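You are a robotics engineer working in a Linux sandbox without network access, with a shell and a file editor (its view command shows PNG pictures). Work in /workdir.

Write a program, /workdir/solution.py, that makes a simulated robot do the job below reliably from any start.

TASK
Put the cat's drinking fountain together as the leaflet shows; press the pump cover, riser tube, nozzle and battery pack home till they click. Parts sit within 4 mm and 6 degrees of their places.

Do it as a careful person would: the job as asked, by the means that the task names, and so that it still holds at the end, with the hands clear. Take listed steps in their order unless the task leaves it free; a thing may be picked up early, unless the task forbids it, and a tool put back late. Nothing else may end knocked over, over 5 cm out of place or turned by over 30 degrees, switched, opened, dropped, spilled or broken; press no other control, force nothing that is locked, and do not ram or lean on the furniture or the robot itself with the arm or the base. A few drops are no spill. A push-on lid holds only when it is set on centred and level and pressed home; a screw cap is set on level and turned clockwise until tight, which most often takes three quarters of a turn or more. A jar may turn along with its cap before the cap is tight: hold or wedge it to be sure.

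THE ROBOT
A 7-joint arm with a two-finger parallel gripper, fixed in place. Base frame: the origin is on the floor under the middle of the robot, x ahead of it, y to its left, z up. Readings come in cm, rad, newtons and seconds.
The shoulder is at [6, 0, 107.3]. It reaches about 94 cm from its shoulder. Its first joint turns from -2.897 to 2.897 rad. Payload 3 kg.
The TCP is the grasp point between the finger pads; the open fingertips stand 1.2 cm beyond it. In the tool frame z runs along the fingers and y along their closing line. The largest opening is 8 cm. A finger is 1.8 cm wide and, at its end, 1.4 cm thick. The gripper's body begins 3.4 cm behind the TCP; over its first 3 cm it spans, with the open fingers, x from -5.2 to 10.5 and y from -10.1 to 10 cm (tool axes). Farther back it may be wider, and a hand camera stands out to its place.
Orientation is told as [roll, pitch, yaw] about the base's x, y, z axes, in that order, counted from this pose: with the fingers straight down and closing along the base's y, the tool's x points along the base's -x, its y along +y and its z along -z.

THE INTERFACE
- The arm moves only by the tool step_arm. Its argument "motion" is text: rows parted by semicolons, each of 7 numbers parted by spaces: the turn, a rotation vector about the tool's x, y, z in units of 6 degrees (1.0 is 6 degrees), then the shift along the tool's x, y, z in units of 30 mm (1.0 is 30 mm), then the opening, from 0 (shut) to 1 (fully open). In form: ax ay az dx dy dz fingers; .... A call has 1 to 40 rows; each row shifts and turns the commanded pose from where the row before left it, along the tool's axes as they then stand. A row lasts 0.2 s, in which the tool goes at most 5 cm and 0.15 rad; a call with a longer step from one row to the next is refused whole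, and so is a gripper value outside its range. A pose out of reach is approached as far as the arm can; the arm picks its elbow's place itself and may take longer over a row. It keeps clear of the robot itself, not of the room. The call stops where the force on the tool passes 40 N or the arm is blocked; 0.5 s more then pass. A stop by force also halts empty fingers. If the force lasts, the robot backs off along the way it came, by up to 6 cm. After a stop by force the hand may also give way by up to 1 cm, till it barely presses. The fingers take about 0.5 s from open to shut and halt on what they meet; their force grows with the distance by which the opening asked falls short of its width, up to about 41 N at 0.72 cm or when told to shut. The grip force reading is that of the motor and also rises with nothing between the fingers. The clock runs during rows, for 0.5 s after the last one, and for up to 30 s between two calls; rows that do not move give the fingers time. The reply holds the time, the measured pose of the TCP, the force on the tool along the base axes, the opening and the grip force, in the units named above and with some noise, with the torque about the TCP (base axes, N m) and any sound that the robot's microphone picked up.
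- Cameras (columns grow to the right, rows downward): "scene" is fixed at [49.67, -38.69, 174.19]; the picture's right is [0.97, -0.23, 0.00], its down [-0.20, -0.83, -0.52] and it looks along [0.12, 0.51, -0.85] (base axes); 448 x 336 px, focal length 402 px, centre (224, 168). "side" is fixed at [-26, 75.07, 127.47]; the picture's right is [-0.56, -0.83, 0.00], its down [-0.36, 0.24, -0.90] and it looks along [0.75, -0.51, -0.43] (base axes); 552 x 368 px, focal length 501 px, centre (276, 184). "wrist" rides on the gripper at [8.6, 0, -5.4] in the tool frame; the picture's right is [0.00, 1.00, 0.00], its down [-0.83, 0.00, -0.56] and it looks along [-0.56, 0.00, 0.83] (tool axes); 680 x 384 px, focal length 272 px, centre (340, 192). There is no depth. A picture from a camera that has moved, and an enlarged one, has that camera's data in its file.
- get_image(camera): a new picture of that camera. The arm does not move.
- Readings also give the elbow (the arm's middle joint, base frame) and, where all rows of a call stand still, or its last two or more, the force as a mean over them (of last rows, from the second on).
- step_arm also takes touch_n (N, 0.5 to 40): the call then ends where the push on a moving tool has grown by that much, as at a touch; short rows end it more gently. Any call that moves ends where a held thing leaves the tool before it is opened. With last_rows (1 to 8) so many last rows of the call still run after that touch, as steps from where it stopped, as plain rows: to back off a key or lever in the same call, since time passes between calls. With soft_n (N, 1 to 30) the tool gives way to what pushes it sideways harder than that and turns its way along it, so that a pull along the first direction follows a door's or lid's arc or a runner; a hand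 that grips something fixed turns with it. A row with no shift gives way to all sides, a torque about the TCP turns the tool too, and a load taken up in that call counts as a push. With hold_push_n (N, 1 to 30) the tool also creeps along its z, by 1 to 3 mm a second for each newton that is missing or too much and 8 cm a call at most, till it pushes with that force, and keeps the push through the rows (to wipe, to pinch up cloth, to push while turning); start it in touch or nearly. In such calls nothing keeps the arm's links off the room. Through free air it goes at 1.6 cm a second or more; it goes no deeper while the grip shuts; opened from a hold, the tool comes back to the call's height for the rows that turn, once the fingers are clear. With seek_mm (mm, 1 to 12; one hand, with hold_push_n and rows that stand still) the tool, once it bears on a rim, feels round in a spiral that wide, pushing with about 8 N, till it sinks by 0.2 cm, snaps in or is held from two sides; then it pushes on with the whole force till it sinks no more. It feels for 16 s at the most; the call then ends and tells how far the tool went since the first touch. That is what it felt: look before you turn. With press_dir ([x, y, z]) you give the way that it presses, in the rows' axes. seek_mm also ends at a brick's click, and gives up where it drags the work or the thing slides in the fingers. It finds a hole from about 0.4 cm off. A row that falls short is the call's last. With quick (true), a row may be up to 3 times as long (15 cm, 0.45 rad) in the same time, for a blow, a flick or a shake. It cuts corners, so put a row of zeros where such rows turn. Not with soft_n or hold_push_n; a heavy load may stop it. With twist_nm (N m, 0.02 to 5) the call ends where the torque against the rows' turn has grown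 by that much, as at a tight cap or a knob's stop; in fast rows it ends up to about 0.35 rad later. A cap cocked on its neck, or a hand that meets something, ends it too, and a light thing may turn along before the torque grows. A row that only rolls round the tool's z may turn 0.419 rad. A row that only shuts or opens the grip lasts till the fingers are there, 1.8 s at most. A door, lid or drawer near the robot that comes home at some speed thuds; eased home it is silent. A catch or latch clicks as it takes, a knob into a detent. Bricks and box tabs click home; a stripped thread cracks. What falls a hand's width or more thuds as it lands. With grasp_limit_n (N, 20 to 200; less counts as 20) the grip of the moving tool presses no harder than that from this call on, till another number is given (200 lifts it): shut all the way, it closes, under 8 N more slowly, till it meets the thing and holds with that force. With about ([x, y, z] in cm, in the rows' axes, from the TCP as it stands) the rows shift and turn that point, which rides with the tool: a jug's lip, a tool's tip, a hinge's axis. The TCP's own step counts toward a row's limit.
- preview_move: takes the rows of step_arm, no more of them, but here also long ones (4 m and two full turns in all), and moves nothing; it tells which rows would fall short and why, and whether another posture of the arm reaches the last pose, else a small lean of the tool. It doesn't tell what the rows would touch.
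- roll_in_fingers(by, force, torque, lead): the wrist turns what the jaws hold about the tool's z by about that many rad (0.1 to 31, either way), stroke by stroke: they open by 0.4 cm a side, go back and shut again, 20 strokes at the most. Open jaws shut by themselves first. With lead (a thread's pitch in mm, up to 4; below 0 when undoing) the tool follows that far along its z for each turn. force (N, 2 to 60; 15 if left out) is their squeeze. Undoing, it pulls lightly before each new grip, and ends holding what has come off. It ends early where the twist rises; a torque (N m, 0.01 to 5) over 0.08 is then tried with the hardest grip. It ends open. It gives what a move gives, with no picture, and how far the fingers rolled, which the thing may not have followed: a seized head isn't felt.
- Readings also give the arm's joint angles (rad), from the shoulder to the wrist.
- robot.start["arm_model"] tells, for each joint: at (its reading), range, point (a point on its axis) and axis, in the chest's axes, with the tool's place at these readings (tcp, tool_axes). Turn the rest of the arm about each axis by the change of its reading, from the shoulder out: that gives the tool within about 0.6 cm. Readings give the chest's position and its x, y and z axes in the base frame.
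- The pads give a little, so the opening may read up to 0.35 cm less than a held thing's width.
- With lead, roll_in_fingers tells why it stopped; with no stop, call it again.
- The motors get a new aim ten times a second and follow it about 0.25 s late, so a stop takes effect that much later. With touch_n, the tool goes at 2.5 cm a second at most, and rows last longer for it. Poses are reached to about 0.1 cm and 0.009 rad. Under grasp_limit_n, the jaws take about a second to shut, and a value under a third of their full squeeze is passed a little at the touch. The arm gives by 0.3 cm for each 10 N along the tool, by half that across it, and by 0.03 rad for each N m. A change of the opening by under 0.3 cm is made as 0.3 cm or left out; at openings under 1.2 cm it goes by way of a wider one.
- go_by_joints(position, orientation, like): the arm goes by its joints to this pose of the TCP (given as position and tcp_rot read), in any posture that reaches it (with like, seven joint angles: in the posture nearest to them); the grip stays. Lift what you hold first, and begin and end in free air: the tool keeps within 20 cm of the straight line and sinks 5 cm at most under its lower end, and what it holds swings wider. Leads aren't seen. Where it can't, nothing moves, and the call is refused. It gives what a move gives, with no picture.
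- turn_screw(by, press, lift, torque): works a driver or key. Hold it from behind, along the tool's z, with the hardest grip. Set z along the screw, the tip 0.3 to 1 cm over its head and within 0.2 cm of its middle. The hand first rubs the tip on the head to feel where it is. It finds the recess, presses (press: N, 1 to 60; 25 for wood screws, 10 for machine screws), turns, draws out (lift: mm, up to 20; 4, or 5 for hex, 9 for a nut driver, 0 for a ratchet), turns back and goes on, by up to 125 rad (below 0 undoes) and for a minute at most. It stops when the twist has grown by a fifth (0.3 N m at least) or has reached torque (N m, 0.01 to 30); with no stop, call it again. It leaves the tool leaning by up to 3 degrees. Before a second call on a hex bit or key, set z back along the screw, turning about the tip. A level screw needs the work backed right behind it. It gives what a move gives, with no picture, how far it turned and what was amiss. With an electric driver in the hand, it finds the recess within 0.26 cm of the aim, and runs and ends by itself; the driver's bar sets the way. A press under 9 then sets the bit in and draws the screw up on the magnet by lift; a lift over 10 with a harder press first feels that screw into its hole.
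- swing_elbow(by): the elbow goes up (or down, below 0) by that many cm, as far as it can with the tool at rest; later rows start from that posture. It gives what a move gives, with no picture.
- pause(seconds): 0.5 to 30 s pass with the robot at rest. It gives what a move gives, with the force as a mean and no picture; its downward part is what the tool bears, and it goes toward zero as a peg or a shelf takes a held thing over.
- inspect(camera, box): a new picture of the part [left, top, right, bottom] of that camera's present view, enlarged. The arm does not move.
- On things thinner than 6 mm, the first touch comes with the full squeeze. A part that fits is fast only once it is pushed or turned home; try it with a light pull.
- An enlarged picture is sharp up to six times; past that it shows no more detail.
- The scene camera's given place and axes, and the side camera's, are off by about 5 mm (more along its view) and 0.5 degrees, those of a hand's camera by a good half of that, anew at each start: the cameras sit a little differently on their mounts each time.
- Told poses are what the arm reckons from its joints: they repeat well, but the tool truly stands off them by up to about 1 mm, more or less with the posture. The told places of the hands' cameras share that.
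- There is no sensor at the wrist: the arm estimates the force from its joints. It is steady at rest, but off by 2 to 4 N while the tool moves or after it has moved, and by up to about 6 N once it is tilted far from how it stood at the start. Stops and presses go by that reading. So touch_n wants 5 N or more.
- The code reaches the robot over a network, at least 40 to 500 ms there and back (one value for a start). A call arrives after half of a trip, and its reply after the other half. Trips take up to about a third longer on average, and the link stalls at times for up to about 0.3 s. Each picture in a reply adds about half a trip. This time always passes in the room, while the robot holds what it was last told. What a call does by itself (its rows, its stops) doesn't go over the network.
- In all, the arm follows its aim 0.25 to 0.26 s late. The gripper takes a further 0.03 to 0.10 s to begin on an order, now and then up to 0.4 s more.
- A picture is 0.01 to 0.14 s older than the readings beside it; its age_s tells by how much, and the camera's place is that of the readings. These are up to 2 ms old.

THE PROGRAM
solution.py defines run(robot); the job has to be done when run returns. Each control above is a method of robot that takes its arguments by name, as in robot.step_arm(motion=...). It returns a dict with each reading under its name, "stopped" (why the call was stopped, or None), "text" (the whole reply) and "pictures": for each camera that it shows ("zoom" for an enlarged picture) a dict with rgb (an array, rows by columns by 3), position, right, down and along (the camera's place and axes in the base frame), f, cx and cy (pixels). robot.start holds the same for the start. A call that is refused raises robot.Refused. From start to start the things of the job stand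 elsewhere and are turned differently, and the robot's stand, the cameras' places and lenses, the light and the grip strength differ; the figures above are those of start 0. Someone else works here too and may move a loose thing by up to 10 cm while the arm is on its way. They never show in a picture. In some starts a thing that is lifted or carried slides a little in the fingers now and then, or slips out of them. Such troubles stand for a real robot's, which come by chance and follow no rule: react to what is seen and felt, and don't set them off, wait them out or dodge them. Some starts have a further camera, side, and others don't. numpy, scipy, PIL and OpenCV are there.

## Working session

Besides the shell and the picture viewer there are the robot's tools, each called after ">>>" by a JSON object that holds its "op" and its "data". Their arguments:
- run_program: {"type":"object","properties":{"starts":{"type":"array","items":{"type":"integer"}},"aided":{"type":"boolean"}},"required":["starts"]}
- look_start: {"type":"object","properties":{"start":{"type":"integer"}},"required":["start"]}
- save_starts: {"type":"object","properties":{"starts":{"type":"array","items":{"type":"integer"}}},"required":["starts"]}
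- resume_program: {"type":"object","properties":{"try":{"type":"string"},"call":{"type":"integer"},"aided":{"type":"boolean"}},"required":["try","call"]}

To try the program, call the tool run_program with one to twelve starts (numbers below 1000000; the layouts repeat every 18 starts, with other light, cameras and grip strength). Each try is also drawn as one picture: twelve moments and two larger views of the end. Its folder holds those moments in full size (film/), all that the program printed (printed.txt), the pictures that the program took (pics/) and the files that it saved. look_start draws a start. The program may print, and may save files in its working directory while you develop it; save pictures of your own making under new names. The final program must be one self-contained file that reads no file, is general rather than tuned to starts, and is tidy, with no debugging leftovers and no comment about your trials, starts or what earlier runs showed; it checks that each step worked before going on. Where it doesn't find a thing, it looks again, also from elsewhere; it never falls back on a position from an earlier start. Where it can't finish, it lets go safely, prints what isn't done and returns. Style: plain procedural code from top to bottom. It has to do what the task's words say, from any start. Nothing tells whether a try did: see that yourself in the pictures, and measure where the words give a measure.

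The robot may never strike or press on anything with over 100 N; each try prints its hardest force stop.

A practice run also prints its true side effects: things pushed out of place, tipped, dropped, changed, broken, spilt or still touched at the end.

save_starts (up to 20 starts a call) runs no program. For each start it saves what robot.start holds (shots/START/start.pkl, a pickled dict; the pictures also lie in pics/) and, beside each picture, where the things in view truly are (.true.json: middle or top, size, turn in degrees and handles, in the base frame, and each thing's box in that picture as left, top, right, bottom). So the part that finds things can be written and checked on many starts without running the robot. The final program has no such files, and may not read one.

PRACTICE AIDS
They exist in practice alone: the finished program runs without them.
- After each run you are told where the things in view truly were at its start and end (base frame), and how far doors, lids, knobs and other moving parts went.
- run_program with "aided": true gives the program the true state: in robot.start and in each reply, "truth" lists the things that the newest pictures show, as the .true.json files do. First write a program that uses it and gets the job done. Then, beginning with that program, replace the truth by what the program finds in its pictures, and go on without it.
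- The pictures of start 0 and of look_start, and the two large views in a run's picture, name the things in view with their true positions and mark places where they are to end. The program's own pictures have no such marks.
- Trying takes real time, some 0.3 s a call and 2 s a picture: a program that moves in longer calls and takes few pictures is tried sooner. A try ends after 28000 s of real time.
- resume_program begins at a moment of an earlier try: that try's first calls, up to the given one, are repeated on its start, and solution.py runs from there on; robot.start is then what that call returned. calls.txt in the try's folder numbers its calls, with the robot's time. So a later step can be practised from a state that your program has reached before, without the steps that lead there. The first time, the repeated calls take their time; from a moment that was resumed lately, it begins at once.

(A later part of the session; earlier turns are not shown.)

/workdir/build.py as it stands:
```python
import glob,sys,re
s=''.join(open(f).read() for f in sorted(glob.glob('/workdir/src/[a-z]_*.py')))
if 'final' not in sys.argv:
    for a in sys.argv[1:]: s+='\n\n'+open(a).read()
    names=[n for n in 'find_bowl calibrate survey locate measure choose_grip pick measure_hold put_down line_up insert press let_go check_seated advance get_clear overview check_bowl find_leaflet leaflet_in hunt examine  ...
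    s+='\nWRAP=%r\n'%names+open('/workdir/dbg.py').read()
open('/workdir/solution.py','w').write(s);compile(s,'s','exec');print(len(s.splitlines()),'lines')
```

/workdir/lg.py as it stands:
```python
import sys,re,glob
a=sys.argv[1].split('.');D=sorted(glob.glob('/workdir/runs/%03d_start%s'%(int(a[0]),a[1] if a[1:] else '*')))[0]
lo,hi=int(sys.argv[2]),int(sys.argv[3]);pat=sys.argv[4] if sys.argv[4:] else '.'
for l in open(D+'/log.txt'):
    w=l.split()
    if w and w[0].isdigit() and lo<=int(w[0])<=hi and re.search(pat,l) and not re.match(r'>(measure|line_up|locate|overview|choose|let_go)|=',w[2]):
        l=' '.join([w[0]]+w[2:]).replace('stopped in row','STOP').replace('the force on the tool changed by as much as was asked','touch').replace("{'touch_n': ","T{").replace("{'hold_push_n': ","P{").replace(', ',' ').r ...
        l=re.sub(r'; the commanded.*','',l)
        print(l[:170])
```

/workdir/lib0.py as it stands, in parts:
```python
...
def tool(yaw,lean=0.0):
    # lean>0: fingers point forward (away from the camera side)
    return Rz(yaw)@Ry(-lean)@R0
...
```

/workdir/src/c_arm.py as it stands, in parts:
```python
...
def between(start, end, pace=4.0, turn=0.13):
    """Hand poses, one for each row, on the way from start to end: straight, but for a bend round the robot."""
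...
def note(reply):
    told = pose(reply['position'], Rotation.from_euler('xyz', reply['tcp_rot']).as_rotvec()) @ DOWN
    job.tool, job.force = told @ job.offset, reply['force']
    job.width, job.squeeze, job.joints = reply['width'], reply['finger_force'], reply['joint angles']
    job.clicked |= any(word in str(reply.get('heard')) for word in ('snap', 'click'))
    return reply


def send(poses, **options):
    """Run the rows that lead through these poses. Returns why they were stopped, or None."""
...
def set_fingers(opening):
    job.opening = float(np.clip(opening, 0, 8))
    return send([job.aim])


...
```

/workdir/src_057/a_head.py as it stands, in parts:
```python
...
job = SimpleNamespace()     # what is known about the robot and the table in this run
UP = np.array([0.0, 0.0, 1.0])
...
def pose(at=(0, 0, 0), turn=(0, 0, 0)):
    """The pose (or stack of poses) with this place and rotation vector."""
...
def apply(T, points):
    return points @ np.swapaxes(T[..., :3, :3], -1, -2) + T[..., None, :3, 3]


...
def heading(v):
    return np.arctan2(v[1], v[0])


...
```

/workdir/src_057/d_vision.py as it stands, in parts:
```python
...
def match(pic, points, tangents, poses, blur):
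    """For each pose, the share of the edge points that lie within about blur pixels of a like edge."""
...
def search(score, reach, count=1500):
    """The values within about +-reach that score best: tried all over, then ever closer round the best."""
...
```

```bash
cd /workdir && ls; cat x_fl.py; cat lq.sh; ./lq.sh 63.16 212 262 | cut -c1-220
```

```text
build.py
bw.py
cal1.py
dbg.py
dev.py
e1.py
e2.py
e3.py
ed.py
exp1.py
exp2.py
exp3.py
exp4.py
exp5.py
hand.py
heat.py
heat2.py
hough.py
ins.py
lg.py
lib0.py
lib1.py
lint.py
lq.sh
meas.py
mont.py
pics
pk.py
pv.py
rep.py
runs
shapeopt.py
shots
solution.py
src
src_019
src_046
src_057
start0
t1.py
t2.py
t3.py
t4.py
t5.py
t6.py
t7.py
t8.py
t9.py
t_sq.py
tmp
truth.py
v.png
x_bat.py
x_bp.py
x_fl.py
x_grid.py
x_holder.py
x_j.py
x_sl.py
x_upto.py
yw.py
yw2.py
def run(robot):
    job.robot, job.offset, job.mount_error, job.clicked = robot, np.eye(4), np.eye(4), False
    note(robot.start);job.aim, job.opening, job.held,job.hold,job.leaflet,job.things,job.table = job.tool, 0, None,None,None,[],74
    job.shoulder=np.array([6,0,107.3])
    def T():
        t=robot.get_image(camera='wrist')['truth'];x=[x for x in t if x['name']=='riser tube'][0];return x['centre'],x['yaw'],x['tilt']
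    first=job.aim
    for mode in ({},{'grasp_limit_n':20}):
        out=[]
        for k in list(range(0,15))+list(range(15,0,-1)):
            set_fingers(2.0)
            send([first@pose(turn=np.radians(6*k)*UP)])
            job.opening=0
            st=send([job.aim],**mode)
            out.append('%.2f%s'%(job.width,'!' if st else ''))
            if k%15==0:
                hy=np.degrees(heading(job.tool[:3,1]));t=T();out.append('(%.0f t%s)'%((hy-t[1])%30,t[2]))
        print(mode,' '.join(out))
#!/bin/bash
# compact log
python3 /workdir/lg.py $1 $2 $3 | grep -vE "preview|>pose_in|>overview" | sed -e 's/ Q .*//' | awk '!/step [0-9]+ \[.* w (7\.9|8\.0)/' | cut -c1-${4:-150}
212 fit#50 riser q0.73 d [-0.04 0.03 -0.03] [-0.1 0.2 0 ] ERR [-0.0 0.01 0.02] tilt 0.2/0
212 >advance riser
213 grip True ([38.48 58.61 80.5 -0.0 -0.0 0.0 -0.02] (2.9 1.4))
213 >pick riser
214 step 14 [38.52 58.51 85.46] [0.001 -0.002 1.044] F [-0.1 0.5 1.1] w 2.91 0.0
215 fit#51 riser q0.70 d [ 0.02 -0.01 0 ] [ 0 0 -0.] ERR [0.0 0.0 0.05] tilt 0.0/0
216 step 1 [38.56 58.6 83.48] [0.002 -0.002 1.047] F [-0.2 -0.6 0.3] w 2.91 0.1
217 step 7 T{7} [38.54 58.56 80.45] [0.002 -0.002 1.047] F [0.4 -0.1 0.8] w 2.91 0.1
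218 step 1 [38.54 58.57 80.44] [0.002 -0.002 1.047] F [0.5 -0.1 0.8] w 1.34 27.1
218 >find_flats
219 step 1 [38.54 58.57 80.44] [0.002 -0.002 1.047] F [0.3 0.0 0.8] w 1.95 0.0
220 step 1 [38.51 58.58 80.45] [0.002 -0.002 1.15] F [1.6 -0.7 -0.2] w 1.95 0.0
221 step 1 [38.57 58.56 80.6] [0.002 0.0 1.15] F [-1.1 -0.4 0.5] w 1.34 26.8 STOP 1: the force on the tool passed its limit at 40 N (the readings are 
222 step 1 [38.56 58.57 80.6] [0.002 -0.002 1.15] F [-0.9 -0.2 0.3] w 2.03 0.1
223 step 1 [38.57 58.56 80.6] [0.002 -0.002 1.255] F [0.4 -0.1 0.6] w 2.03 0.1
224 step 1 [38.57 58.56 80.6] [0.002 -0.002 1.253] F [0.3 0.0 0.5] w 1.34 26.7
225 step 1 [38.57 58.56 80.6] [0.002 -0.002 1.253] F [0.2 0.0 0.8] w 2.03 0.1
226 step 1 [38.52 58.59 80.61] [0.001 0.0 1.358] F [-1.2 -0.2 -0.4] w 2.03 0.0
227 step 1 [38.53 58.56 80.6] [0.002 0.0 1.36] F [-0.8 0.4 1.0] w 1.34 27.1
228 step 1 [38.53 58.56 80.6] [0.002 0.0 1.36] F [-0.8 0.2 0.4] w 2.03 0.0
229 step 1 [38.53 58.57 80.61] [0.002 0.0 1.464] F [-2.4 0.1 0.0] w 2.03 0.0
230 step 1 [38.58 58.56 80.6] [0.002 0.0 1.468] F [-0.5 -1.0 0.2] w 1.34 26.8
231 step 1 [38.58 58.56 80.6] [0.002 0.0 1.468] F [-0.5 -1.2 0.0] w 2.03 0.0
232 step 1 [38.56 58.57 80.61] [0.002 0.0 1.569] F [-1.0 -0.6 -1.1] w 2.03 0.1
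233 step 1 [38.55 58.57 80.61] [0.002 0.0 1.569] F [-1.0 -0.7 -1.2] w 1.34 27.0
234 step 1 [38.55 58.57 80.61] [0.002 0.0 1.569] F [-1.0 -0.5 -1.2] w 2.03 0.0
235 step 1 [38.52 58.6 80.62] [0.0 0.0 1.681] F [-2.0 -1.7 -1.1] w 2.03 0.0
236 step 1 [38.54 58.59 80.62] [0.0 0.0 1.679] F [-2.0 -1.9 -0.7] w 1.34 26.7
237 step 1 [38.54 58.59 80.61] [0.0 0.0 1.679] F [-2.1 -1.7 -0.9] w 2.05 0.0
238 step 1 [38.58 58.58 80.64] [0.0 0.0 1.781] F [-0.9 0.7 -0.8] w 2.05 0.0
239 step 1 [38.57 58.58 80.63] [0.0 0.0 1.781] F [-0.5 0.5 -1.0] w 1.34 27.3
240 step 1 [38.57 58.58 80.63] [0.0 0.0 1.781] F [-0.5 0.5 -0.9] w 2.05 0.1
241 step 1 [38.56 58.59 80.64] [0.0 0.0 1.881] F [0.0 -1.6 -1.7] w 2.05 0.1
242 step 1 [38.56 58.59 80.64] [0.0 0.0 1.89] F [0.1 -0.5 -0.5] w 1.3 26.9
243 step 3 [38.55 58.6 83.08] [0.0 0.0 1.89] F [-1.0 -0.1 -2.6] w 1.3 26.8
243 >insert riser
245 step 2 [38.53 58.54 90.86] [0.0 0.0 1.89] F [0.4 -1.0 -0.5] w 1.3 26.9
246 step 6 [18.66 48.15 90.8] [0.0 -0.005 1.34] F [0.5 -1.0 -1.7] w 1.3 26.6
247 step 6 T{8} [18.63 48.16 88.01] [0.002 -0.004 1.34] F [-0.7 0.3 0.7] w 1.3 27.3
248 fit#52 riser q0.84 d [0.05 0.03 0.17] [-0.2 0.1 0 ] ERR [0.01 -0.03 0.07] tilt 0.2/0
248 fit#52 cover q0.71 d [ 0.06 -0.04 0 ] [ 0 0 -0.] ERR [-0.05 -0.05 0.05] tilt 0.0/0
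249 step 1 [18.65 48.15 87.5] [0.0 -0.004 1.34] F [0.7 -0.1 0.8] w 1.3 27.0
249 >bring_home riser
250 step 10 T{6} [18.71 48.14 85.65] [0.002 -0.004 1.34] F [-0.9 -0.6 3.2] w 1.31 26.8
251 step 10 P{12} [18.69 48.21 85.59] [0.0 0.0 1.34] F [-1.6 -3.4 13.5] w 1.31 26.9
252 step 10 P{17} [18.71 48.18 85.51] [0.0 0.003 1.34] F [-1.4 -4.7 16.8] w 1.31 27.2 snap
253 step 1 [18.7 48.13 85.52] [0.002 0.0 1.34] F [-0.7 -1.6 9.9] w 1.31 27.0
254 step 1 [18.67 48.09 85.52] [0.002 -0.005 1.341] F [-0.4 0.6 1.4] w 1.31 26.5
255 step 1 [18.67 48.09 85.55] [0.002 -0.005 1.341] F [-0.4 1.4 1.3] w 2.61 0.2
256 step 3 [18.68 48.04 87.98] [0.002 -0.005 1.341] F [0.0 0.0 -3.4] w 2.61 0.0
257 step 2 [18.68 48.04 91.99] [0.002 -0.005 1.341] F [0.1 -0.2 -0.6] w 2.61 0.2
257 >check_seated riser
259 fit#53 riser q0.03 d [ 0.45 -0.04 0.09] [ 0.3 1.4 0 ] ERR [-7.51 1.89 -0.83] tilt 1.4/40
259 ! it does not seem to sit home
259 ! it does not seem to sit home
259 >get_clear
261 >check_bowl
```

```bash
cd /workdir && ./lq.sh 63.15 236 300 | cut -c1-200; cat pv.py | head -40
```

```text
238 fit#55 riser q0.78 d [0.04 0.03 0 ] [ 0 0 -0.] ERR [-0.09 -0.11 -0.01] tilt 0.0/0
238 >advance riser
239 grip True ([60.21 9.49 80.44 0.0 0.0 -0.0 -0.0] (2.9 1.4))
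239 >pick riser
240 step 4 [60.16 9.58 85.42] [0.002 0.004 0.176] F [0.7 -0.1 1.3] w 2.91 0.2
241 fit#56 riser q0.77 d [ 0.03 -0.08 0 ] [ 0 0 -0.] ERR [-0.06 -0.2 -0.01] tilt 0.0/0
242 step 1 [60.22 9.55 83.37] [0.002 0.004 0.176] F [0.0 0.4 1.6] w 2.91 0.0
243 step 6 T{7} [60.24 9.51 80.38] [0.002 0.004 0.174] F [1.1 -0.8 1.5] w 2.91 0.0
244 step 1 [60.26 9.52 80.59] [-0.002 -0.007 0.175] F [-0.3 0.3 6.2] w 1.35 28.0
244 >find_flats
245 step 1 [60.25 9.52 80.59] [-0.002 -0.004 0.174] F [-0.3 0.1 1.5] w 2.04 0.1
246 step 1 [60.27 9.54 80.43] [-0.002 -0.003 0.279] F [-0.7 0.7 1.1] w 2.04 0.0
247 step 1 [60.31 9.55 80.57] [-0.002 -0.005 0.278] F [-0.7 0.2 0.7] w 1.32 27.8 STOP 1: the force on the tool passed its limit at 40 N (the readings 
248 step 1 [60.38 9.58 80.58] [-0.002 -0.007 0.279] F [-0.9 0.7 1.0] w 2.01 0.3
249 step 1 [60.38 9.52 80.57] [-0.002 -0.009 0.38] F [0.5 1.5 0.3] w 2.01 0.1
250 step 1 [60.38 9.51 80.56] [-0.002 -0.007 0.38] F [0.5 1.4 0.2] w 1.32 28.1
251 step 3 [60.35 9.54 83.11] [-0.002 -0.007 0.38] F [-0.2 0.6 0.6] w 1.32 27.7
251 >insert riser
253 step 2 [60.3 9.55 90.99] [0.0 -0.009 0.379] F [0.2 0.4 -0.6] w 1.32 27.8
254 step 12 [40.75 52.04 90.94] [-0.002 -0.006 1.176] F [0.5 -0.1 0.2] w 1.32 28.1
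255 step 6 T{8} [40.72 52.05 88.1] [0.0 -0.006 1.176] F [0.5 1.0 1.7] w 1.32 27.9
256 fit#57 riser q0.83 d [-0.01 -0.12 -0.05] [ 1. -0.2 0 ] ERR [0.05 -0.31 -0.1] tilt 1.0/1
256 fit#57 cover q0.75 d [-0.02 -0.03 0 ] [0 0 0.] ERR [0.1 -0.27 -0.01] tilt 0.0/0
257 step 1 [40.71 52.05 87.43] [0.012 -0.004 1.178] F [-0.7 1.2 1.4] w 1.32 28.1
257 >bring_home riser
258 step 10 T{6} [40.71 52.03 85.56] [0.011 -0.005 1.176] F [0.9 -0.1 3.0] w 1.32 27.9
259 step 10 P{12} [40.73 52.06 85.52] [0.009 -0.007 1.176] F [0.7 -1.0 11.1] w 1.32 28.1
260 step 10 P{17} [40.76 52.07 85.43] [0.014 -0.004 1.178] F [-0.2 -1.8 16.3] w 1.32 27.8 snap
261 step 1 [40.75 52.04 85.44] [0.014 -0.005 1.176] F [1.5 -0.4 8.2] w 1.32 28.4
262 step 1 [40.73 52.02 85.45] [0.014 -0.007 1.176] F [1.8 0.3 4.9] w 1.32 27.9
263 step 1 [40.72 52.04 85.46] [0.012 -0.005 1.176] F [2.0 -0.4 3.4] w 1.32 28.2
264 step 1 [40.73 51.99 85.45] [0.011 -0.007 1.177] F [1.0 -0.8 3.6] w 2.58 0.2
265 step 3 [40.66 51.98 87.8] [0.012 -0.005 1.176] F [0.8 0.4 -1.3] w 2.61 0.1
266 step 1 [40.7 52.06 87.98] [0.012 -0.005 1.176] F [0.6 0.5 -1.1] w 2.61 0.1
267 step 2 [40.74 52.04 91.98] [0.014 -0.005 1.176] F [-0.3 0.0 -0.9] w 2.61 0.0
267 >check_seated riser
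269 fit#58 riser q0.13 d [-0.25 0.19 0.14] [-1.9 -1. 0 ] ERR [2.78 -1.16 -6.55] tilt 2.2/1
269 ! it does not seem to sit home
269 ! it does not seem to sit home
269 >get_clear
271 >check_bowl
274 fit#59 bowl q0.51 d [-0.13 0.03 0 ] [0 0 0.] ERR [0.02 -0.17 -0.06] tilt 0.0/0
274 >examine riser
283 fit#62 riser q0.21 d [ 1.34 0.28 -0.16] [ 56.4 16.8 -166.4] ERR [-3.51 4.57 -12.44] tilt 38.9/2
283 >hunt riser
292 >colour_peaks riser
292 peaks [[32.48 50.74 86.64]
292 >examine riser
# pv.py run id,id,... [-e edges] [-n no overlay] [-c cols] [-s scale]
exec(open('/workdir/dev.py').read())
a=sys.argv[1:];opt=lambda k,d:type(d)(a[a.index(k)+1]) if k in a else d
ims=[]
for spec in [x for x in a if ':' in x]:
  r,ids=spec.split(':')
  for i in ids.split(','):
    d=pics(r)[int(i)];p=load(d);th=[]
    for f in d['fits'] if '-n' not in a else []:
        th=[t for t in th if t[2]!=f['kind']]+[(FINGER_EDGES if f['kind']=='fingers' else SHAPES[f['kind']],f['T'],f['kind'])]
    ims.append(overlay(p,[t[:2] for t in th],'-e' in a,1,'%s:%s %s %s'%(r,i,d['where'].split('/')[-1],' '.join('%s %.2f'%(f['kind'],f['q']) for f in d['fits']))))
    ims[-1]=cv2.resize(ims[-1],(680,384))
sheet(ims,'/workdir/v.png',min(opt('-c',2),len(ims)),opt('-s',1.))
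```

```bash
cd /workdir && python3 pv.py 63.15:55,56,57,58 63.16:52,53 -n -c 2 && ls runs/063_start15 | head -20; cat runs/063_start15/printed.txt | head -30
```

```text
calls.txt
film
film.png
log.txt
pics
pics.pkl
printed.txt
solution.py
The riser: it does not seem to sit home.
The riser: it is not to be found.
The riser: it is not in the fingers as it should be.
While getting clear: something is in the way.
The riser: it does not seem to sit home.
The riser: something is in the way.
The riser: it is no longer where it was.
BUG Refused('it found no way there; nothing moved')
BUG Refused('it found no way there; nothing moved')
The riser: it found no way there; nothing moved.
BUG Refused('it found no way there; nothing moved')
While getting clear: it found no way there; nothing moved.
Not fitted: riser, basket, filter, filter, filter, dish, flower, nozzle, battery.
calls 1066 pics 267 cpu 321 t 1594.3
```

View /workdir/v.png

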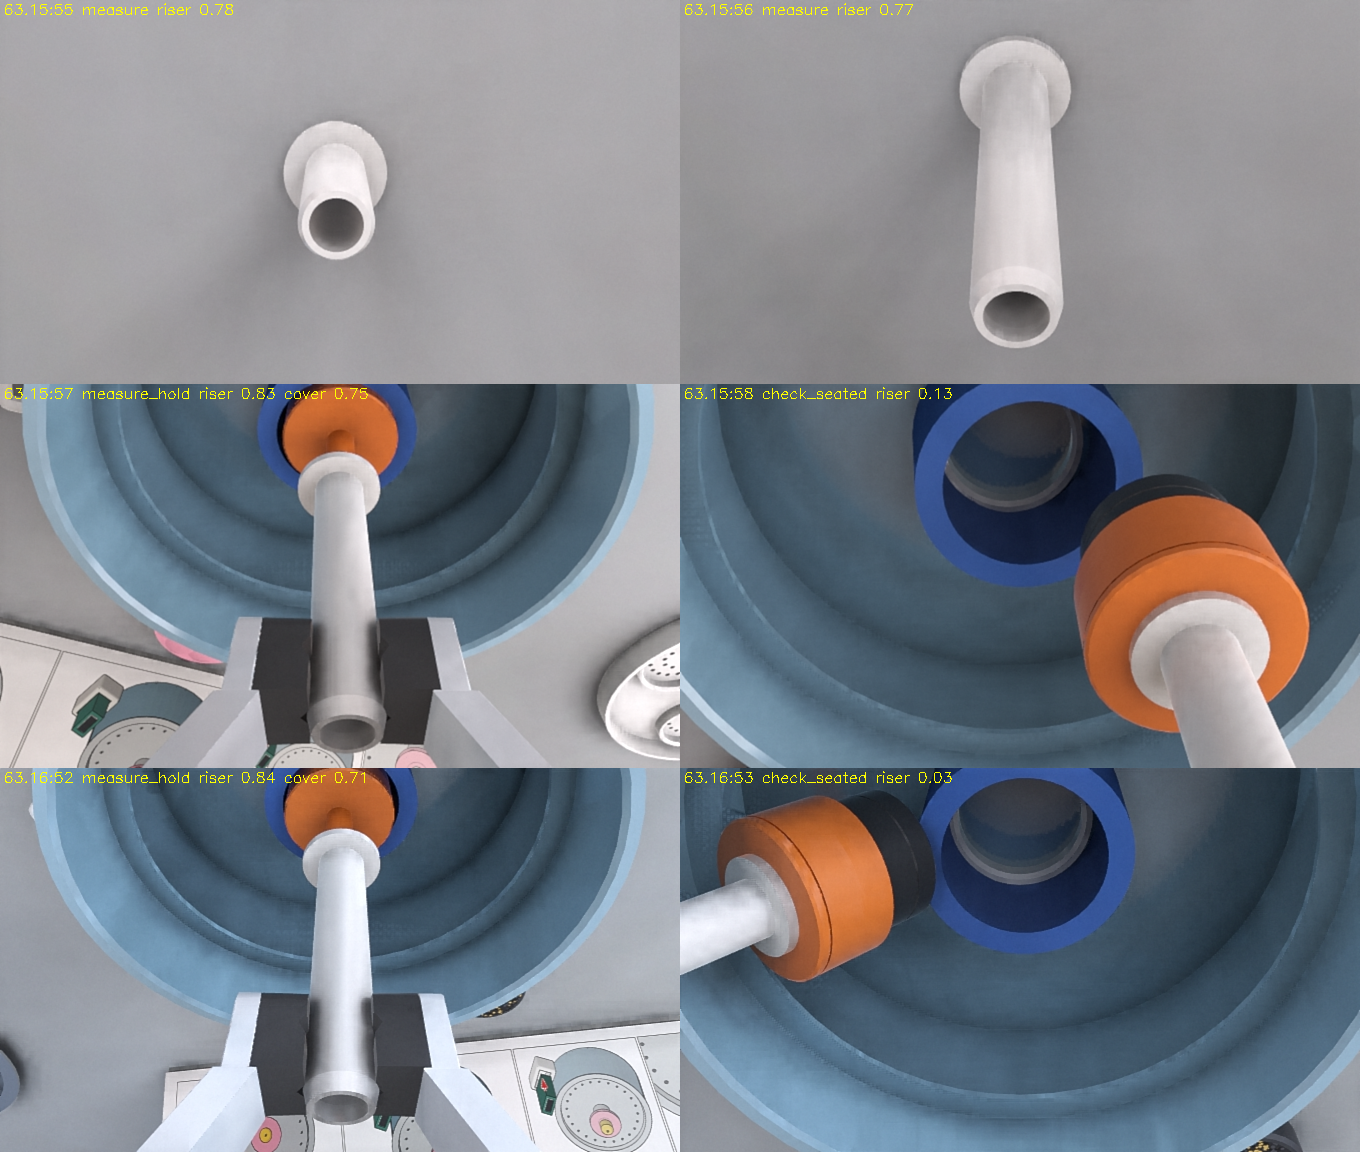

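```bash
cd /workdir && cat > gl.py <<'EOF'
import glob,re,sys
tot={}
for f in sorted(glob.glob('runs/0[4-9]*_start*/log.txt')+glob.glob('runs/1*_start*/log.txt')):
    prev=None;kind=None
    for l in open(f):
        m=re.search(r'>(pick|advance) (\w+)',l)
        if m: kind=m.group(2)
        m=re.match(r'\s*(\d+).* step (\d+) (\{.*?\})? *\[(.*?)\] \[(.*?)\] F \[(.*?)\] w ([\d.]+) ([\d.]+)(.*)',l)
        if not m: continue
        p=[float(x) for x in m.group(4).split(',')];F=[float(x) for x in m.group(6).split(',')];w=float(m.group(7));ff=float(m.group(8))
        if prev and m.group(2)=='1' and prev[2]<1.5 and ff>10 and prev[1]-w>0.3:
            t=tot.setdefault(kind,[0,0]);t[0]+=1
            if 'passed its limit' in m.group(9) or abs(p[2]-prev[0][2])>0.09:
                t[1]+=1;print(f[5:-8],m.group(1),kind,'dz %.2f'%(p[2]-prev[0][2]),'z',p[2],F,w,'STOP' if 'limit' in m.group(9) else '')
        prev=(p,w,ff)
print(tot)
EOF
python3 gl.py
```

```text
046_start10 271 basket dz 0.03 z 76.86 [-0.8, 0.0, 2.0] 2.12 STOP
051_start10 30 None dz 0.13 z 80.66 [-0.1, 1.2, 5.8] 1.33 
055_start1 194 riser dz 0.24 z 80.72 [1.3, -0.9, 4.7] 1.33 STOP
056_start13 34 None dz 0.14 z 80.72 [1.0, -1.6, 2.8] 1.34 
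057_start2 222 riser dz 0.10 z 80.6 [-1.5, 0.5, 3.1] 1.35 
063_start12 316 filter dz 0.09 z 76.17 [-1.0, 0.6, 2.0] 4.22 
063_start14 206 riser dz 0.19 z 80.73 [2.6, -1.4, 6.1] 1.33 
063_start15 244 riser dz 0.21 z 80.59 [-0.3, 0.3, 6.2] 1.35 
063_start15 247 riser dz 0.14 z 80.57 [-0.7, 0.2, 0.7] 1.32 STOP
063_start16 221 riser dz 0.15 z 80.6 [-1.1, -0.4, 0.5] 1.34 STOP
063_start8 170 riser dz 0.11 z 75.7 [1.5, 3.0, 6.3] 1.32 
063_start8 499 battery dz -0.10 z 79.81 [-0.2, 2.6, 1.0] 3.95 
{'pump': [35, 0], 'impeller': [42, 0], 'cover': [34, 0], 'riser': [186, 7], 'basket': [20, 1], 'filter': [53, 1], 'dish': [17, 0], 'flower': [17, 0], 'nozzle': [19, 0], 'battery': [45, 1], None: [70, 2], 'sleeve': [96, 0]}
```

```bash
cd /workdir && cat > x_gl.py <<'EOF'
def run(robot):
    job.robot, job.offset, job.mount_error, job.clicked = robot, np.eye(4), np.eye(4), False
    note(robot.start);job.aim, job.opening, job.held,job.hold,job.leaflet,job.things,job.table = job.tool, 0, None,None,None,[],74
    job.shoulder=np.array([6,0,107.3])
    def T():
        t=robot.get_image(camera='wrist')['truth'];x=[x for x in t if x['name']=='riser tube']
        if not x: return None
        x=x[0];return np.round(apply(inv(job.tool),np.array([x['centre']]))[0],2).tolist(),round((np.degrees(heading(job.tool[:3,1]))-x['yaw'])%30),x['tilt']
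    first=job.aim;rnd=np.random.default_rng(1);print(T())
    for name,mode,op,dz in (('plain',{},0,0),('lim20',{'grasp_limit_n':20},0,0),('to1.2',{'grasp_limit_n':200},1.2,0)):
        out=[];n=0
        for k in range(120):
            set_fingers(2.0)
            a=abs((k%30)-15)*6+rnd.uniform(-2,2)
            send([first@pose(rnd.uniform(-1,1,3)*(.06,.06,.08)+(0,0,-dz),np.radians(a-45)*UP)] if k else between(job.aim,first@pose((0,0,-dz),np.radians(a-45)*UP)))
            z=job.tool[2,3]
            job.opening=op
            st=send([job.aim],**mode)
            bad=st or abs(job.tool[2,3]-z)>.09
            out.append('%.2f%s'%(job.width,'!' if bad else ''))
            if bad:
                n+=1;out.append('[%s dz%.2f F%s %s'%('S' if st else '',job.tool[2,3]-z,job.force,T()))
                set_fingers(3.0);t=T();out.append('open %s]'%(t,))
                if t is None or abs(t[0][1])>.4 or t[2]>10: print(name,n,k,' '.join(out));return
        print(name,n,' '.join(out))
EOF
python3 build.py x_gl.py
```

```text
1770 lines
```

>>> {"op": "resume_program", "data": {"try": "063_start16", "call": 218, "aided": true}}

```text
start 16: the program ran to its end; ended at 1336 s after 1093 calls; force stops 0; side effects: wj riser is still touched; picture: runs/064_start16/film.png
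truly, at the start (base frame, cm): cat fountain bowl middle [20.5, 48.2, 78.2], turned 2.0 degrees; fountain pump middle [1.7, 40.3, 75.3], turned 88.0 degrees; impeller middle [2.3, 50.2, 75.3], turned -93.0 degrees; foam sleeve middle [2.3, 57.6, 75.7], turned 85.0 degrees; filter basket middle [-14.5, 53.0, 75.7], turned -35.0 degrees; carbon filter middle [13.2, 64.3, 74.8], turned -50.0 degrees; carbon filter middle [54.2, 39.3, 74.8], turned 121.0 degrees; carbon filter middle [20.5, 34.0, 74.8], turned -72.0 degrees; steel drinking dish middle [55.5, 63.5, 75.1], turned 56.0 degrees; flower spout middle [45.2, 45.8, 74.8], turned 113.0 degrees; pump cover middle [-17.6, 32.8, 75.6], turned 157.0 degrees; riser tube middle [10.0, 32.5, 74.9], turned 92.0 degrees; nozzle middle [28.4, 65.9, 74.8], turned -154.0 degrees; battery pack middle [36.7, 32.9, 75.0], turned 172.0 degrees; small drying block middle [-5.5, 37.8, 74.8], turned 0.0 degrees; fountain leaflet middle [16.3, 80.1, 87.3], turned -3.0 degrees
truly, at the end (base frame, cm): cat fountain bowl middle [20.5, 48.2, 78.2], turned 2.0 degrees; fountain pump middle [18.7, 48.2, 76.3], turned 91.0 degrees; impeller middle [18.7, 48.2, 77.1], turned -146.0 degrees; foam sleeve middle [18.6, 48.0, 76.7], turned 57.0 degrees; filter basket middle [-14.5, 53.0, 75.7], turned -35.0 degrees; carbon filter middle [13.2, 64.3, 74.8], turned -50.0 degrees; carbon filter middle [54.2, 39.3, 74.8], turned 121.0 degrees; carbon filter middle [20.5, 34.0, 74.8], turned -72.0 degrees; steel drinking dish middle [55.5, 63.5, 75.1], turned 56.0 degrees; flower spout middle [45.2, 45.8, 74.8], turned 113.0 degrees; pump cover middle [18.7, 48.2, 78.4], turned 115.0 degrees; riser tube middle [38.3, 58.6, 77.8], turned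 -38.0 degrees; nozzle middle [28.4, 65.9, 74.8], turned -154.0 degrees; battery pack middle [36.7, 32.9, 75.0], turned 172.0 degrees; fountain leaflet middle [16.3, 80.1, 87.3], turned -3.0 degrees
([-0.06, -0.05, 2.64], 15, 0)
plain 0 1.41 1.39 1.36 1.38 1.39 1.41 1.39 1.34 1.34 1.31 1.31 1.31 1.31 1.31 1.31 1.31 1.31 1.31 1.33 1.33 1.33 1.33 1.33 1.33 1.33 1.33 1.33 1.33 1.33 1.33 1.33 1.33 1.33 1.34 1.34 1.34 1.34 1.34 1.34 1.34 1.34 1.34 1.34 1.34 1.34 1.34 1.34 1.34 1.34 1.34 1.34 1.34 1.34 1.34 1.34 1.34 1.34 1.34 1.34 1.34 1.34 1.34 1.34 1.34 1.34 1.34 1.36 1.36 1.36 1.30 1.31 1.31 1.33 1.33 1.34 1.34 1.34 1.34 1.34 1.34 1.34 1.34 1.34 1.34 1.34 1.34 1.34 1.34 1.34 1.34 1.34 1.34 1.34 1.34 1.34 1.34 1.34 1.34 1.34 1.34 1.34 1.34 1.34 1.34 1.34 1.34 1.34 1.34 1.34 1.34 1.36 1.36 1.36 1.36 1.36 1.36 1.36 1.36 1.36 1.34
lim20 2 1.36 1.36 1.36 1.36 1.36 1.36 1.36 1.36 1.36 1.36 1.36 1.38 1.38 1.38 1.38 1.38 1.38 1.38 1.38 1.34 1.38 1.39 1.41 1.39 1.38 1.38 1.39 1.41 1.39 1.34 1.38 1.38 1.39 1.41 1.39 1.38 1.38 1.41 1.41 1.39 1.38 1.38 1.39! [ dz0.10 F[-1.1, 0.5, 1.4] ([-0.06, -0.05, 2.71], 24, 0) open ([0.04, -0.05, 2.81], 24, 0)] 1.41 1.41 1.38 1.39 1.41 1.39 1.38 1.38 1.39 1.41 1.39 1.38 1.38 1.39 1.41 1.39 1.34 1.38 1.34 1.38 1.41 1.39 1.36 1.38 1.39 1.41 1.39 1.38 1.38 1.41 1.41 1.38 1.34 1.39 1.41 1.41 1.38 1.38 1.39 1.41 1.39 1.38 1.36 1.38 1.41 1.39 1.38 1.38 1.38 1.39 1.41 1.39 1.34 1.38 1.39 1.41 1.39 1.38 1.38 1.39 1.41 1.41 1.38 1.39 1.41 1.39 1.38 1.38 1.41! [ dz-0.10 F[-1.2, -0.5, -0.8] ([-0.03, -0.02, 2.58], 4, 0) open ([-0.03, -0.02, 2.68], 4, 0)] 1.41 1.39 1.34 1.38 1.41 1.41 1.38 1.36
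to1.2 2 1.36 1.38 1.41 1.41 1.39 1.34 1.39 1.41 1.39 1.38 1.36 1.38 1.39 1.41 1.39 1.38 1.38 1.41 1.41 1.38 1.34 1.39 1.41 1.41 1.38 1.38 1.39 1.41 1.39 1.38 1.36 1.38 1.41 1.41 1.38 1.36 1.38 1.39 1.41 1.39 1.34 1.38 1.41 1.41 1.39 1.34 1.38 1.41 1.41 1.39 1.38 1.38 1.39 1.41 1.41 1.38 1.38 1.39 1.41 1.39 1.34 1.39 1.39 1.41 1.39 1.36 1.38 1.38 1.41 1.39 1.34 1.38 1.39 1.41 1.34 1.38 1.38 1.38! [ dz-0.09 F[-0.6, -0.6, -0.2] ([0.28, 0.02, 2.61], 11, 0) open ([0.29, -0.08, 2.72], 11, 0)] 1.39 1.39 1.38 1.36 1.38 1.39 1.41 1.38 1.34 1.38 1.41 1.38! [ dz-0.10 F[-1.2, -0.5, -0.6] ([0.43, 0.03, 2.67], 28, 0) open ([0.43, 0.03, 2.77], 28, 0)] 1.38 1.41 1.41 1.38 1.34 1.38 1.39 1.41 1.39 1.36 1.36 1.39 1.38 1.39 1.34 1.36 1.34 1.39 1.39 1.38 1.36 1.36 1.38 1.41 1.39 1.36 1.34 1.38 1.39 1.41
calls 1093 pics 0 cpu 2 t 1336.4
```

```bash
cd /workdir && cat > x_gl.py <<'EOF'
def run(robot):
    job.robot, job.offset, job.mount_error, job.clicked = robot, np.eye(4), np.eye(4), False
    note(robot.start);job.aim, job.opening, job.held,job.hold,job.leaflet,job.things,job.table = job.tool, 0, None,None,None,[],74
    job.shoulder=np.array([6,0,107.3])
    def T():
        t=robot.get_image(camera='wrist')['truth'];x=[x for x in t if x['name']=='riser tube']
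        if not x: return None
        x=x[0];return np.round(apply(inv(job.tool),np.array([x['centre']]))[0],2).tolist(),round((np.degrees(heading(job.tool[:3,1]))-x['yaw'])%30),x['tilt']
    first=job.aim;rnd=np.random.default_rng(1);print(T())
    S=dict(a=0,c=np.zeros(3))
    def at(a,dz=0): return pose(S['c']+dz*UP)@first@pose(turn=np.radians(a)*UP)
    def go(a,dz=0): send(between(job.aim,at(a,dz)))
    def close(lim,op=0):
        job.opening=op;st=send([job.aim],grasp_limit_n=lim);return '%.2f%s'%(job.width,'!' if st else '')
    def recentre():
        set_fingers(2.0);go(0)
        t=T();d=job.tool[:3,:3]@np.array(t[0]);S['c']=S['c']+d*(1,1,0)
        go(0);t=T()
        # flats at relative yaw 15
        return t
    for name,lim,op in (('plain',200,0),('lim20',20,0),('to1.2',200,1.2),('plain',200,0)):
        out=[];n=0
        t=recentre();a=(t[1]-15)
        print(name,t)
        if t[2]>5: return
        for k in range(30):
            set_fingers(2.0);go(a+rnd.uniform(-3,3),rnd.uniform(-.08,.08))
            out.append(close(lim,op))
            set_fingers(2.0);go(a+15)
            out.append('/'+close(20))
            if job.width<1.375:
                n+=1;set_fingers(3.0);t=T();out.append('[%s'%(t,))
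                go(a+15,-1.0);out.append('down F%s %s'%(job.force,T()))
                go(a+15);t=T();out.append('up %s]'%(t,))
                if t is None or t[2]>10: print(name,n,k,' '.join(out));return
                close(20);t=recentre();a=t[1]-15;out.append(str(t)+'\n')
                if n>=4: break
        print(name,n,' '.join(out))
EOF
python3 build.py x_gl.py
```

```text
1783 lines
```

>>> {"op": "resume_program", "data": {"try": "063_start16", "call": 218, "aided": true}}

```text
start 16: the program ran to its end; ended at 800 s after 585 calls; force stops 2, the hardest at 40 N; side effects: wj riser is still touched; picture: runs/065_start16/film.png
truly, at the start (base frame, cm): cat fountain bowl middle [20.5, 48.2, 78.2], turned 2.0 degrees; fountain pump middle [1.7, 40.3, 75.3], turned 88.0 degrees; impeller middle [2.3, 50.2, 75.3], turned -93.0 degrees; foam sleeve middle [2.3, 57.6, 75.7], turned 85.0 degrees; filter basket middle [-14.5, 53.0, 75.7], turned -35.0 degrees; carbon filter middle [13.2, 64.3, 74.8], turned -50.0 degrees; carbon filter middle [54.2, 39.3, 74.8], turned 121.0 degrees; carbon filter middle [20.5, 34.0, 74.8], turned -72.0 degrees; steel drinking dish middle [55.5, 63.5, 75.1], turned 56.0 degrees; flower spout middle [45.2, 45.8, 74.8], turned 113.0 degrees; pump cover middle [-17.6, 32.8, 75.6], turned 157.0 degrees; riser tube middle [10.0, 32.5, 74.9], turned 92.0 degrees; nozzle middle [28.4, 65.9, 74.8], turned -154.0 degrees; battery pack middle [36.7, 32.9, 75.0], turned 172.0 degrees; small drying block middle [-5.5, 37.8, 74.8], turned 0.0 degrees; fountain leaflet middle [16.3, 80.1, 87.3], turned -3.0 degrees
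truly, at the end (base frame, cm): cat fountain bowl middle [20.5, 48.2, 78.2], turned 2.0 degrees; foam sleeve middle [18.6, 48.0, 76.7], turned 57.0 degrees; filter basket middle [-14.5, 53.0, 75.7], turned -35.0 degrees; carbon filter middle [13.2, 64.3, 74.8], turned -50.0 degrees; carbon filter middle [54.2, 39.3, 74.8], turned 121.0 degrees; carbon filter middle [20.5, 34.0, 74.8], turned -72.0 degrees; steel drinking dish middle [55.5, 63.5, 75.1], turned 56.0 degrees; flower spout middle [45.2, 45.8, 74.8], turned 113.0 degrees; pump cover middle [18.7, 48.2, 78.4], turned 115.0 degrees; riser tube middle [40.0, 58.0, 77.8], turned -45.0 degrees; nozzle middle [28.4, 65.9, 74.8], turned -154.0 degrees; battery pack middle [36.7, 32.9, 75.0], turned 172.0 degrees; fountain leaflet middle [16.3, 80.1, 87.3], turned -3.0 degrees
 2.8], 15, 1) up ([0.01, -0.7, 2.8], 15, 2)] ([0.04, -0.13, 2.81], 15, 3)

lim20 ([0.03, -0.21, 2.82], 15, 2)
lim20 4 1.31 /1.31 [([0.02, -0.78, 2.84], 15, 2) down F[-4.7, -5.0, 20.4] ([0.01, -0.79, 2.79], 15, 1) up ([0.05, -0.78, 2.78], 15, 1)] ([0.06, -0.19, 2.82], 15, 3)
 1.33 /1.33 [([-0.03, -0.74, 2.8], 15, 1) down F[-4.9, -2.8, 20.4] ([0.04, -0.8, 2.8], 15, 1) up ([0.01, -0.71, 2.81], 15, 1)] ([0.03, -0.19, 2.8], 15, 3)
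 1.33 /1.33 [([0.02, -0.7, 2.82], 15, 1) down F[-4.7, -5.1, 20.5] ([0.02, -0.75, 2.79], 15, 0) up ([-0.0, -0.78, 2.8], 15, 1)] ([0.0, -0.21, 2.83], 15, 2)
 1.33 /1.33 [([0.04, -0.78, 2.81], 15, 1) down F[-2.2, -4.0, 21.1] ([0.04, -0.84, 2.78], 15, 0) up ([-0.02, -0.77, 2.78], 15, 1)] ([0.05, -0.16, 2.83], 15, 3)

to1.2 ([0.04, -0.3, 2.8], 15, 1)
to1.2 3 1.34 /1.34 [([0.02, -0.73, 2.79], 15, 1) down F[-4.4, -5.0, 20.7] ([0.03, -0.72, 2.81], 15, 0) up ([-0.0, -0.77, 2.79], 15, 1)] ([0.06, -0.15, 2.83], 15, 3)
 1.34 /1.34 [([0.01, -0.85, 2.82], 15, 1) down F[-5.0, -5.2, 20.8] ([0.01, -0.83, 2.8], 15, 0) up ([-0.03, -0.79, 2.8], 15, 1)] ([-0.01, -0.21, 2.83], 15, 3)
 1.34 /1.34 [([0.02, -0.78, 2.8], 15, 1) down F[-4.7, -5.2, 21.1] ([0.1, -0.82, 2.9], 15, 0) up ([0.07, -0.82, 2.8], 15, 0)] ([0.08, -0.26, 2.79], 15, 1)
 1.34 /1.41 1.34 /1.41 1.36 /1.41 1.38 /1.41 1.34 /1.41 1.34 /1.41 1.34 /1.41 1.38 /1.41 1.34 /1.41 1.36 /1.41 1.34 /1.41 1.36 /1.41 1.34 /1.41 1.34 /1.41 1.34 /1.41 1.34 /1.41 1.34 /1.41 1.38 /1.41 1.38 /1.41 1.34 /1.41 1.38 /1.41 1.38 /1.41 1.34 /1.41 1.38 /1.41 1.34 /1.41 1.38 /1.41 1.34 /1.41
plain ([-0.03, -0.04, 2.72], 16, 0)
plain 4 1.34 /1.41 1.34 /1.41 1.36 /1.41 1.34 /1.41 1.34 /1.41 1.34 /1.41 1.36 /1.41 1.34 /1.41 1.33 /1.41 1.34 /1.41 1.34 /1.41 1.36 /1.41 1.36 /1.41 1.34 /1.41 1.34 /1.41 1.36 /1.41 1.38 /1.41 1.34 /1.41 1.34 /1.41 1.34 /1.41 1.36 /1.41 1.34 /1.41 1.31! /1.31 [([-0.08, 0.77, 2.82], 15, 3) down F[-3.0, -5.7, 21.1] ([-0.02, 0.68, 2.8], 15, 3) up ([-0.06, 0.77, 2.83], 15, 3)] ([-0.03, 0.21, 2.83], 15, 3)
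 1.31 /1.31 [([-0.09, 0.76, 2.82], 15, 2) down F[-3.7, -6.2, 19.9] ([-0.04, 0.78, 2.81], 15, 2) up ([-0.06, 0.84, 2.79], 15, 2)] ([-0.04, 0.16, 2.83], 15, 3)
 1.31 /1.31 [([-0.06, 0.75, 2.81], 15, 3) down F[-2.5, -6.6, 20.3] ([-0.04, 0.72, 2.81], 15, 3) up ([-0.02, 0.72, 2.81], 15, 2)] ([-0.08, 0.25, 2.83], 15, 3)
 1.31 /1.31 [([-0.07, 0.79, 2.81], 15, 2) down F[-4.6, -5.2, 21.2] ([-0.06, 0.75, 2.8], 15, 3) up ([-0.04, 0.71, 2.8], 15, 2)] ([-0.03, 0.23, 2.82], 15, 3)

calls 585 pics 0 cpu 2 t 799.6
```

```bash
cd /workdir && head -c 2500 runs/065_start16/printed.txt; echo; grep -n "step" runs/064_start16/log.txt | sed -n 15,36p | sed -e 's/ Q .*//' | cut -c1-170;  grep -n -B6 -A3 "limit at" runs/065_start16/log.txt | sed -e 's/ Q .*//' | cut -c1-200
```

```text
([-0.06, -0.05, 2.64], 15, 0)
plain ([0.02, -0.02, 2.73], 15, 0)
plain 4 1.31! /1.31 [([0.08, -0.64, 2.81], 15, 3) down F[-5.7, -3.7, 21.5] ([0.06, -0.66, 2.81], 15, 2) up ([-0.01, -0.71, 2.82], 15, 2)] ([0.0, -0.22, 2.81], 15, 3)
 1.31 /1.31 [([0.07, -0.73, 2.8], 15, 2) down F[-5.3, -5.1, 21.0] ([0.03, -0.78, 2.8], 15, 1) up ([-0.02, -0.72, 2.81], 15, 2)] ([0.01, -0.21, 2.82], 15, 3)
 1.31 /1.31 [([0.05, -0.69, 2.8], 15, 2) down F[-4.5, -5.5, 19.9] ([0.08, -0.75, 2.81], 15, 1) up ([-0.03, -0.77, 2.79], 15, 1)] ([-0.04, -0.15, 2.81], 15, 2)
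 1.31 /1.31 [([0.01, -0.79, 2.81], 15, 2) down F[-5.8, -4.6, 20.8] ([0.04, -0.79, 2.8], 15, 1) up ([0.01, -0.7, 2.8], 15, 2)] ([0.04, -0.13, 2.81], 15, 3)

lim20 ([0.03, -0.21, 2.82], 15, 2)
lim20 4 1.31 /1.31 [([0.02, -0.78, 2.84], 15, 2) down F[-4.7, -5.0, 20.4] ([0.01, -0.79, 2.79], 15, 1) up ([0.05, -0.78, 2.78], 15, 1)] ([0.06, -0.19, 2.82], 15, 3)
 1.33 /1.33 [([-0.03, -0.74, 2.8], 15, 1) down F[-4.9, -2.8, 20.4] ([0.04, -0.8, 2.8], 15, 1) up ([0.01, -0.71, 2.81], 15, 1)] ([0.03, -0.19, 2.8], 15, 3)
 1.33 /1.33 [([0.02, -0.7, 2.82], 15, 1) down F[-4.7, -5.1, 20.5] ([0.02, -0.75, 2.79], 15, 0) up ([-0.0, -0.78, 2.8], 15, 1)] ([0.0, -0.21, 2.83], 15, 2)
 1.33 /1.33 [([0.04, -0.78, 2.81], 15, 1) down F[-2.2, -4.0, 21.1] ([0.04, -0.84, 2.78], 15, 0) up ([-0.02, -0.77, 2.78], 15, 1)] ([0.05, -0.16, 2.83], 15, 3)

to1.2 ([0.04, -0.3, 2.8], 15, 1)
to1.2 3 1.34 /1.34 [([0.02, -0.73, 2.79], 15, 1) down F[-4.4, -5.0, 20.7] ([0.03, -0.72, 2.81], 15, 0) up ([-0.0, -0.77, 2.79], 15, 1)] ([0.06, -0.15, 2.83], 15, 3)
 1.34 /1.34 [([0.01, -0.85, 2.82], 15, 1) down F[-5.0, -5.2, 20.8] ([0.01, -0.83, 2.8], 15, 0) up ([-0.03, -0.79, 2.8], 15, 1)] ([-0.01, -0.21, 2.83], 15, 3)
 1.34 /1.34 [([0.02, -0.78, 2.8], 15, 1) down F[-4.7, -5.2, 21.1] ([0.1, -0.82, 2.9], 15, 0) up ([0.07, -0.82, 2.8], 15, 0)] ([0.08, -0.26, 2.79], 15, 1)
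 1.34 /1.41 1.34 /1.41 1.36 /1.41 1.38 /1.41 1.34 /1.41 1.34 /1.41 1.34 /1.41 1.38 /1.41 1.34 /1.41 1.36 /1.41 1.34 /1.41 1.36 /1.41 1.34 /1.41 1.34 /1.41 1.34 /1.41 1.34 /1.41 1.34 /1.41 1.38 /1.41 1.38 /1.41 1.34 /1.41 1.38 /1.41 1.38 /1.41 1.34 /1.41 1.38 /1.41 1.34 /1.41 1.38 /1.41 1.34 /1.41
plain ([-0.03, -0.04, 2.72], 16, 0)
plain 4 1.34 /1.41 1.34 /1.41 1.36 /1.41 1.34 /1.41 1.34 /1.41 1.34 /1.41 1.36 /1.41 1.34 /1.41 1.33 /1.41 1.34 /1.41 1.34 /1.41 1.36 /1.41 1.36 /1.41 1.34 /1.41 1.34 /1.41 1.36 /1.41 1.38 /1.41 1.34 /1.41 1.34 /1.41 1.34 /1.41 1.36 /1.41 1.34 /1.41 1.31! /1.31 [([-0.08, 0.77, 2.82]
15:  16  282.3 step 1  [38.62, 58.59, 80.52] [0.003, -0.004, 0.655] F [-1.5, -0.9, -1.0] w 1.39 27.3   
16:  17  283.6 step 1  [38.62, 58.59, 80.52] [0.003, -0.004, 0.655] F [-1.5, -1.0, -1.1] w 1.98 0.1   
17:  18  284.4 step 1  [38.6, 58.61, 80.39] [0.003, -0.003, 0.791] F [-1.4, -0.3, -0.5] w 1.98 0.0   
18:  19  285.3 step 1  [38.6, 58.61, 80.39] [0.003, -0.003, 0.791] F [-1.5, -0.3, -0.5] w 1.41 27.0   
19:  20  286.6 step 1  [38.6, 58.61, 80.39] [0.003, -0.003, 0.791] F [-1.5, -0.3, -0.5] w 2.0 0.1   
20:  21  287.4 step 1  [38.52, 58.54, 80.41] [0.004, -0.004, 0.901] F [-0.4, -1.3, -0.8] w 2.0 0.1   
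21:  22  288.3 step 1  [38.46, 58.63, 80.39] [0.004, -0.004, 0.901] F [-0.2, -0.3, 0.7] w 1.39 26.9   
22:  23  289.3 step 1  [38.5, 58.56, 80.39] [-0.006, -0.002, 0.9] F [-0.9, -0.5, 0.3] w 1.98 0.0   
23:  24  290.0 step 1  [38.6, 58.53, 80.5] [-0.006, -0.001, 0.979] F [-0.7, 0.8, 0.1] w 1.98 0.0   
24:  25  291.0 step 1  [38.59, 58.53, 80.53] [-0.006, -0.001, 0.979] F [-0.7, -0.1, 1.4] w 1.34 27.4   
25:  26  291.9 step 1  [38.55, 58.59, 80.51] [-0.006, -0.001, 0.979] F [-0.4, 0.3, -0.8] w 1.95 0.1   
26:  27  292.8 step 1  [38.57, 58.6, 80.42] [0.004, -0.003, 1.068] F [-0.9, -1.6, -0.5] w 1.95 0.0   
27:  28  293.8 step 1  [38.54, 58.54, 80.42] [-0.005, -0.002, 1.068] F [0.4, -0.4, -0.9] w 1.34 27.1   
28:  29  294.7 step 1  [38.54, 58.54, 80.42] [-0.005, -0.002, 1.068] F [0.5, -0.5, -0.8] w 1.95 0.0   
29:  30  295.5 step 1  [38.47, 58.61, 80.54] [-0.005, 0.0, 1.187] F [0.9, 0.5, -0.6] w 1.95 0.1   
30:  31  296.4 step 1  [38.49, 58.59, 80.6] [0.003, -0.004, 1.185] F [-0.6, -0.9, 0.7] w 1.31 27.1   
31:  32  297.4 step 1  [38.47, 58.61, 80.6] [0.005, -0.004, 1.185] F [-1.2, -1.1, 1.1] w 2.02 0.2   
32:  33  298.2 step 1  [38.57, 58.6, 80.61] [0.002, -0.004, 1.302] F [-1.7, 0.8, 3.5] w 2.03 0.9   
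33:  34  299.1 step 1  [38.66, 58.58, 80.6] [0.003, -0.003, 1.304] F [-1.7, 0.5, 4.3] w 1.31 26.8   
34:  35  300.5 step 1  [38.67, 58.55, 80.6] [0.003, -0.001, 1.302] F [-1.7, 1.3, 0.6] w 2.02 0.0   
35:  36  301.3 step 1  [38.58, 58.66, 80.62] [0.002, -0.007, 1.391] F [-0.2, -0.9, 4.7] w 2.02 0.0   
36:  37  302.2 step 1  [38.56, 58.62, 80.63] [-0.006, -0.006, 1.393] F [0.0, -0.8, 3.2] w 1.31 27.3   
1-   2  267.3 step 1  [38.53, 58.57, 80.44] [0.002, -0.002, 1.047] F [0.5, 0.0, 0.8] w 1.95 0.0   
2-   3  268.1 step 1  [38.53, 58.57, 80.44] [0.002, -0.002, 1.047] F [0.4, 0.0, 0.9] w 1.95 0.0   
3-   5  268.9 step 1  [38.6, 58.62, 80.43] [0.002, -0.002, 1.047] F [-1.8, -0.8, 0.2] w 1.95 0.1   
4-   7  269.8 step 1  [38.59, 58.62, 80.43] [0.002, -0.002, 1.047] F [-1.7, -0.8, 0.2] w 1.95 0.0   
5-   8  270.6 step 1  [38.6, 58.62, 80.54] [0.002, -0.002, 1.047] F [-1.6, -1.5, -0.8] w 1.95 0.1   
6:   9  271.6 step 1 {'grasp_limit_n': 200} [38.59, 58.57, 80.61] [0.002, -0.002, 1.047] F [-1.2, 0.0, 1.5] w 1.31 27.4  stopped in row 1: the force on the tool passed its limit at 40 N (the readings 
7-  10  272.8 step 1  [38.61, 58.6, 80.61] [0.002, -0.002, 1.047] F [-0.9, -0.4, 0.4] w 2.02 0.1   
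8-  11  274.1 step 3  [38.65, 58.71, 80.61] [0.0, -0.004, 0.782] F [0.4, 0.3, 3.3] w 2.02 0.3   
9-  12  275.2 step 1 {'grasp_limit_n': 20} [38.66, 58.69, 80.6] [0.0, -0.004, 0.784] F [-0.3, 0.9, 4.4] w 1.31 17.6   
--
446- 510  741.9 step 1 {'grasp_limit_n': 200} [41.05, 57.06, 80.41] [0.002, 0.002, 1.011] F [0.0, -0.1, -1.1] w 1.34 26.6   
447- 511  742.9 step 1  [41.05, 57.06, 80.41] [0.002, 0.002, 1.011] F [0.0, 0.0, -1.2] w 1.95 0.1   
448- 512  743.8 step 2  [41.01, 57.07, 80.38] [0.002, 0.002, 0.768] F [-0.3, 0.1, 1.4] w 1.95 0.1   
449- 513  745.3 step 1 {'grasp_limit_n': 20} [41.0, 57.07, 80.38] [0.002, 0.002, 0.768] F [-0.2, 0.2, 1.5] w 1.41 16.2   
450- 514  746.3 step 1  [41.0, 57.07, 80.38] [0.002, 0.002, 0.768] F [-0.3, 0.3, 1.5] w 2.0 0.0   
451- 515  747.2 step 2  [40.99, 57.08, 80.5] [0.002, 0.002, 1.021] F [0.4, 0.0, -0.4] w 2.0 0.0   
452: 516  748.2 step 1 {'grasp_limit_n': 200} [41.09, 57.09, 80.62] [0.0, 0.002, 1.021] F [0.1, -1.0, 2.1] w 1.31 26.8  stopped in row 1: the force on the tool passed its limit at 40 N (the readings a
453- 517  749.1 step 1  [41.08, 57.09, 80.63] [0.002, 0.002, 1.021] F [-0.3, -0.9, 0.3] w 2.02 0.1   
454- 518  750.1 step 2  [41.06, 57.08, 80.62] [0.003, 0.002, 0.766] F [-0.7, -2.0, 4.6] w 2.02 0.4   
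455- 519  751.1 step 1 {'grasp_limit_n': 20} [41.07, 57.06, 80.61] [0.007, -0.007, 0.768] F [0.1, -0.4, 3.4] w 1.31 18.0   
```

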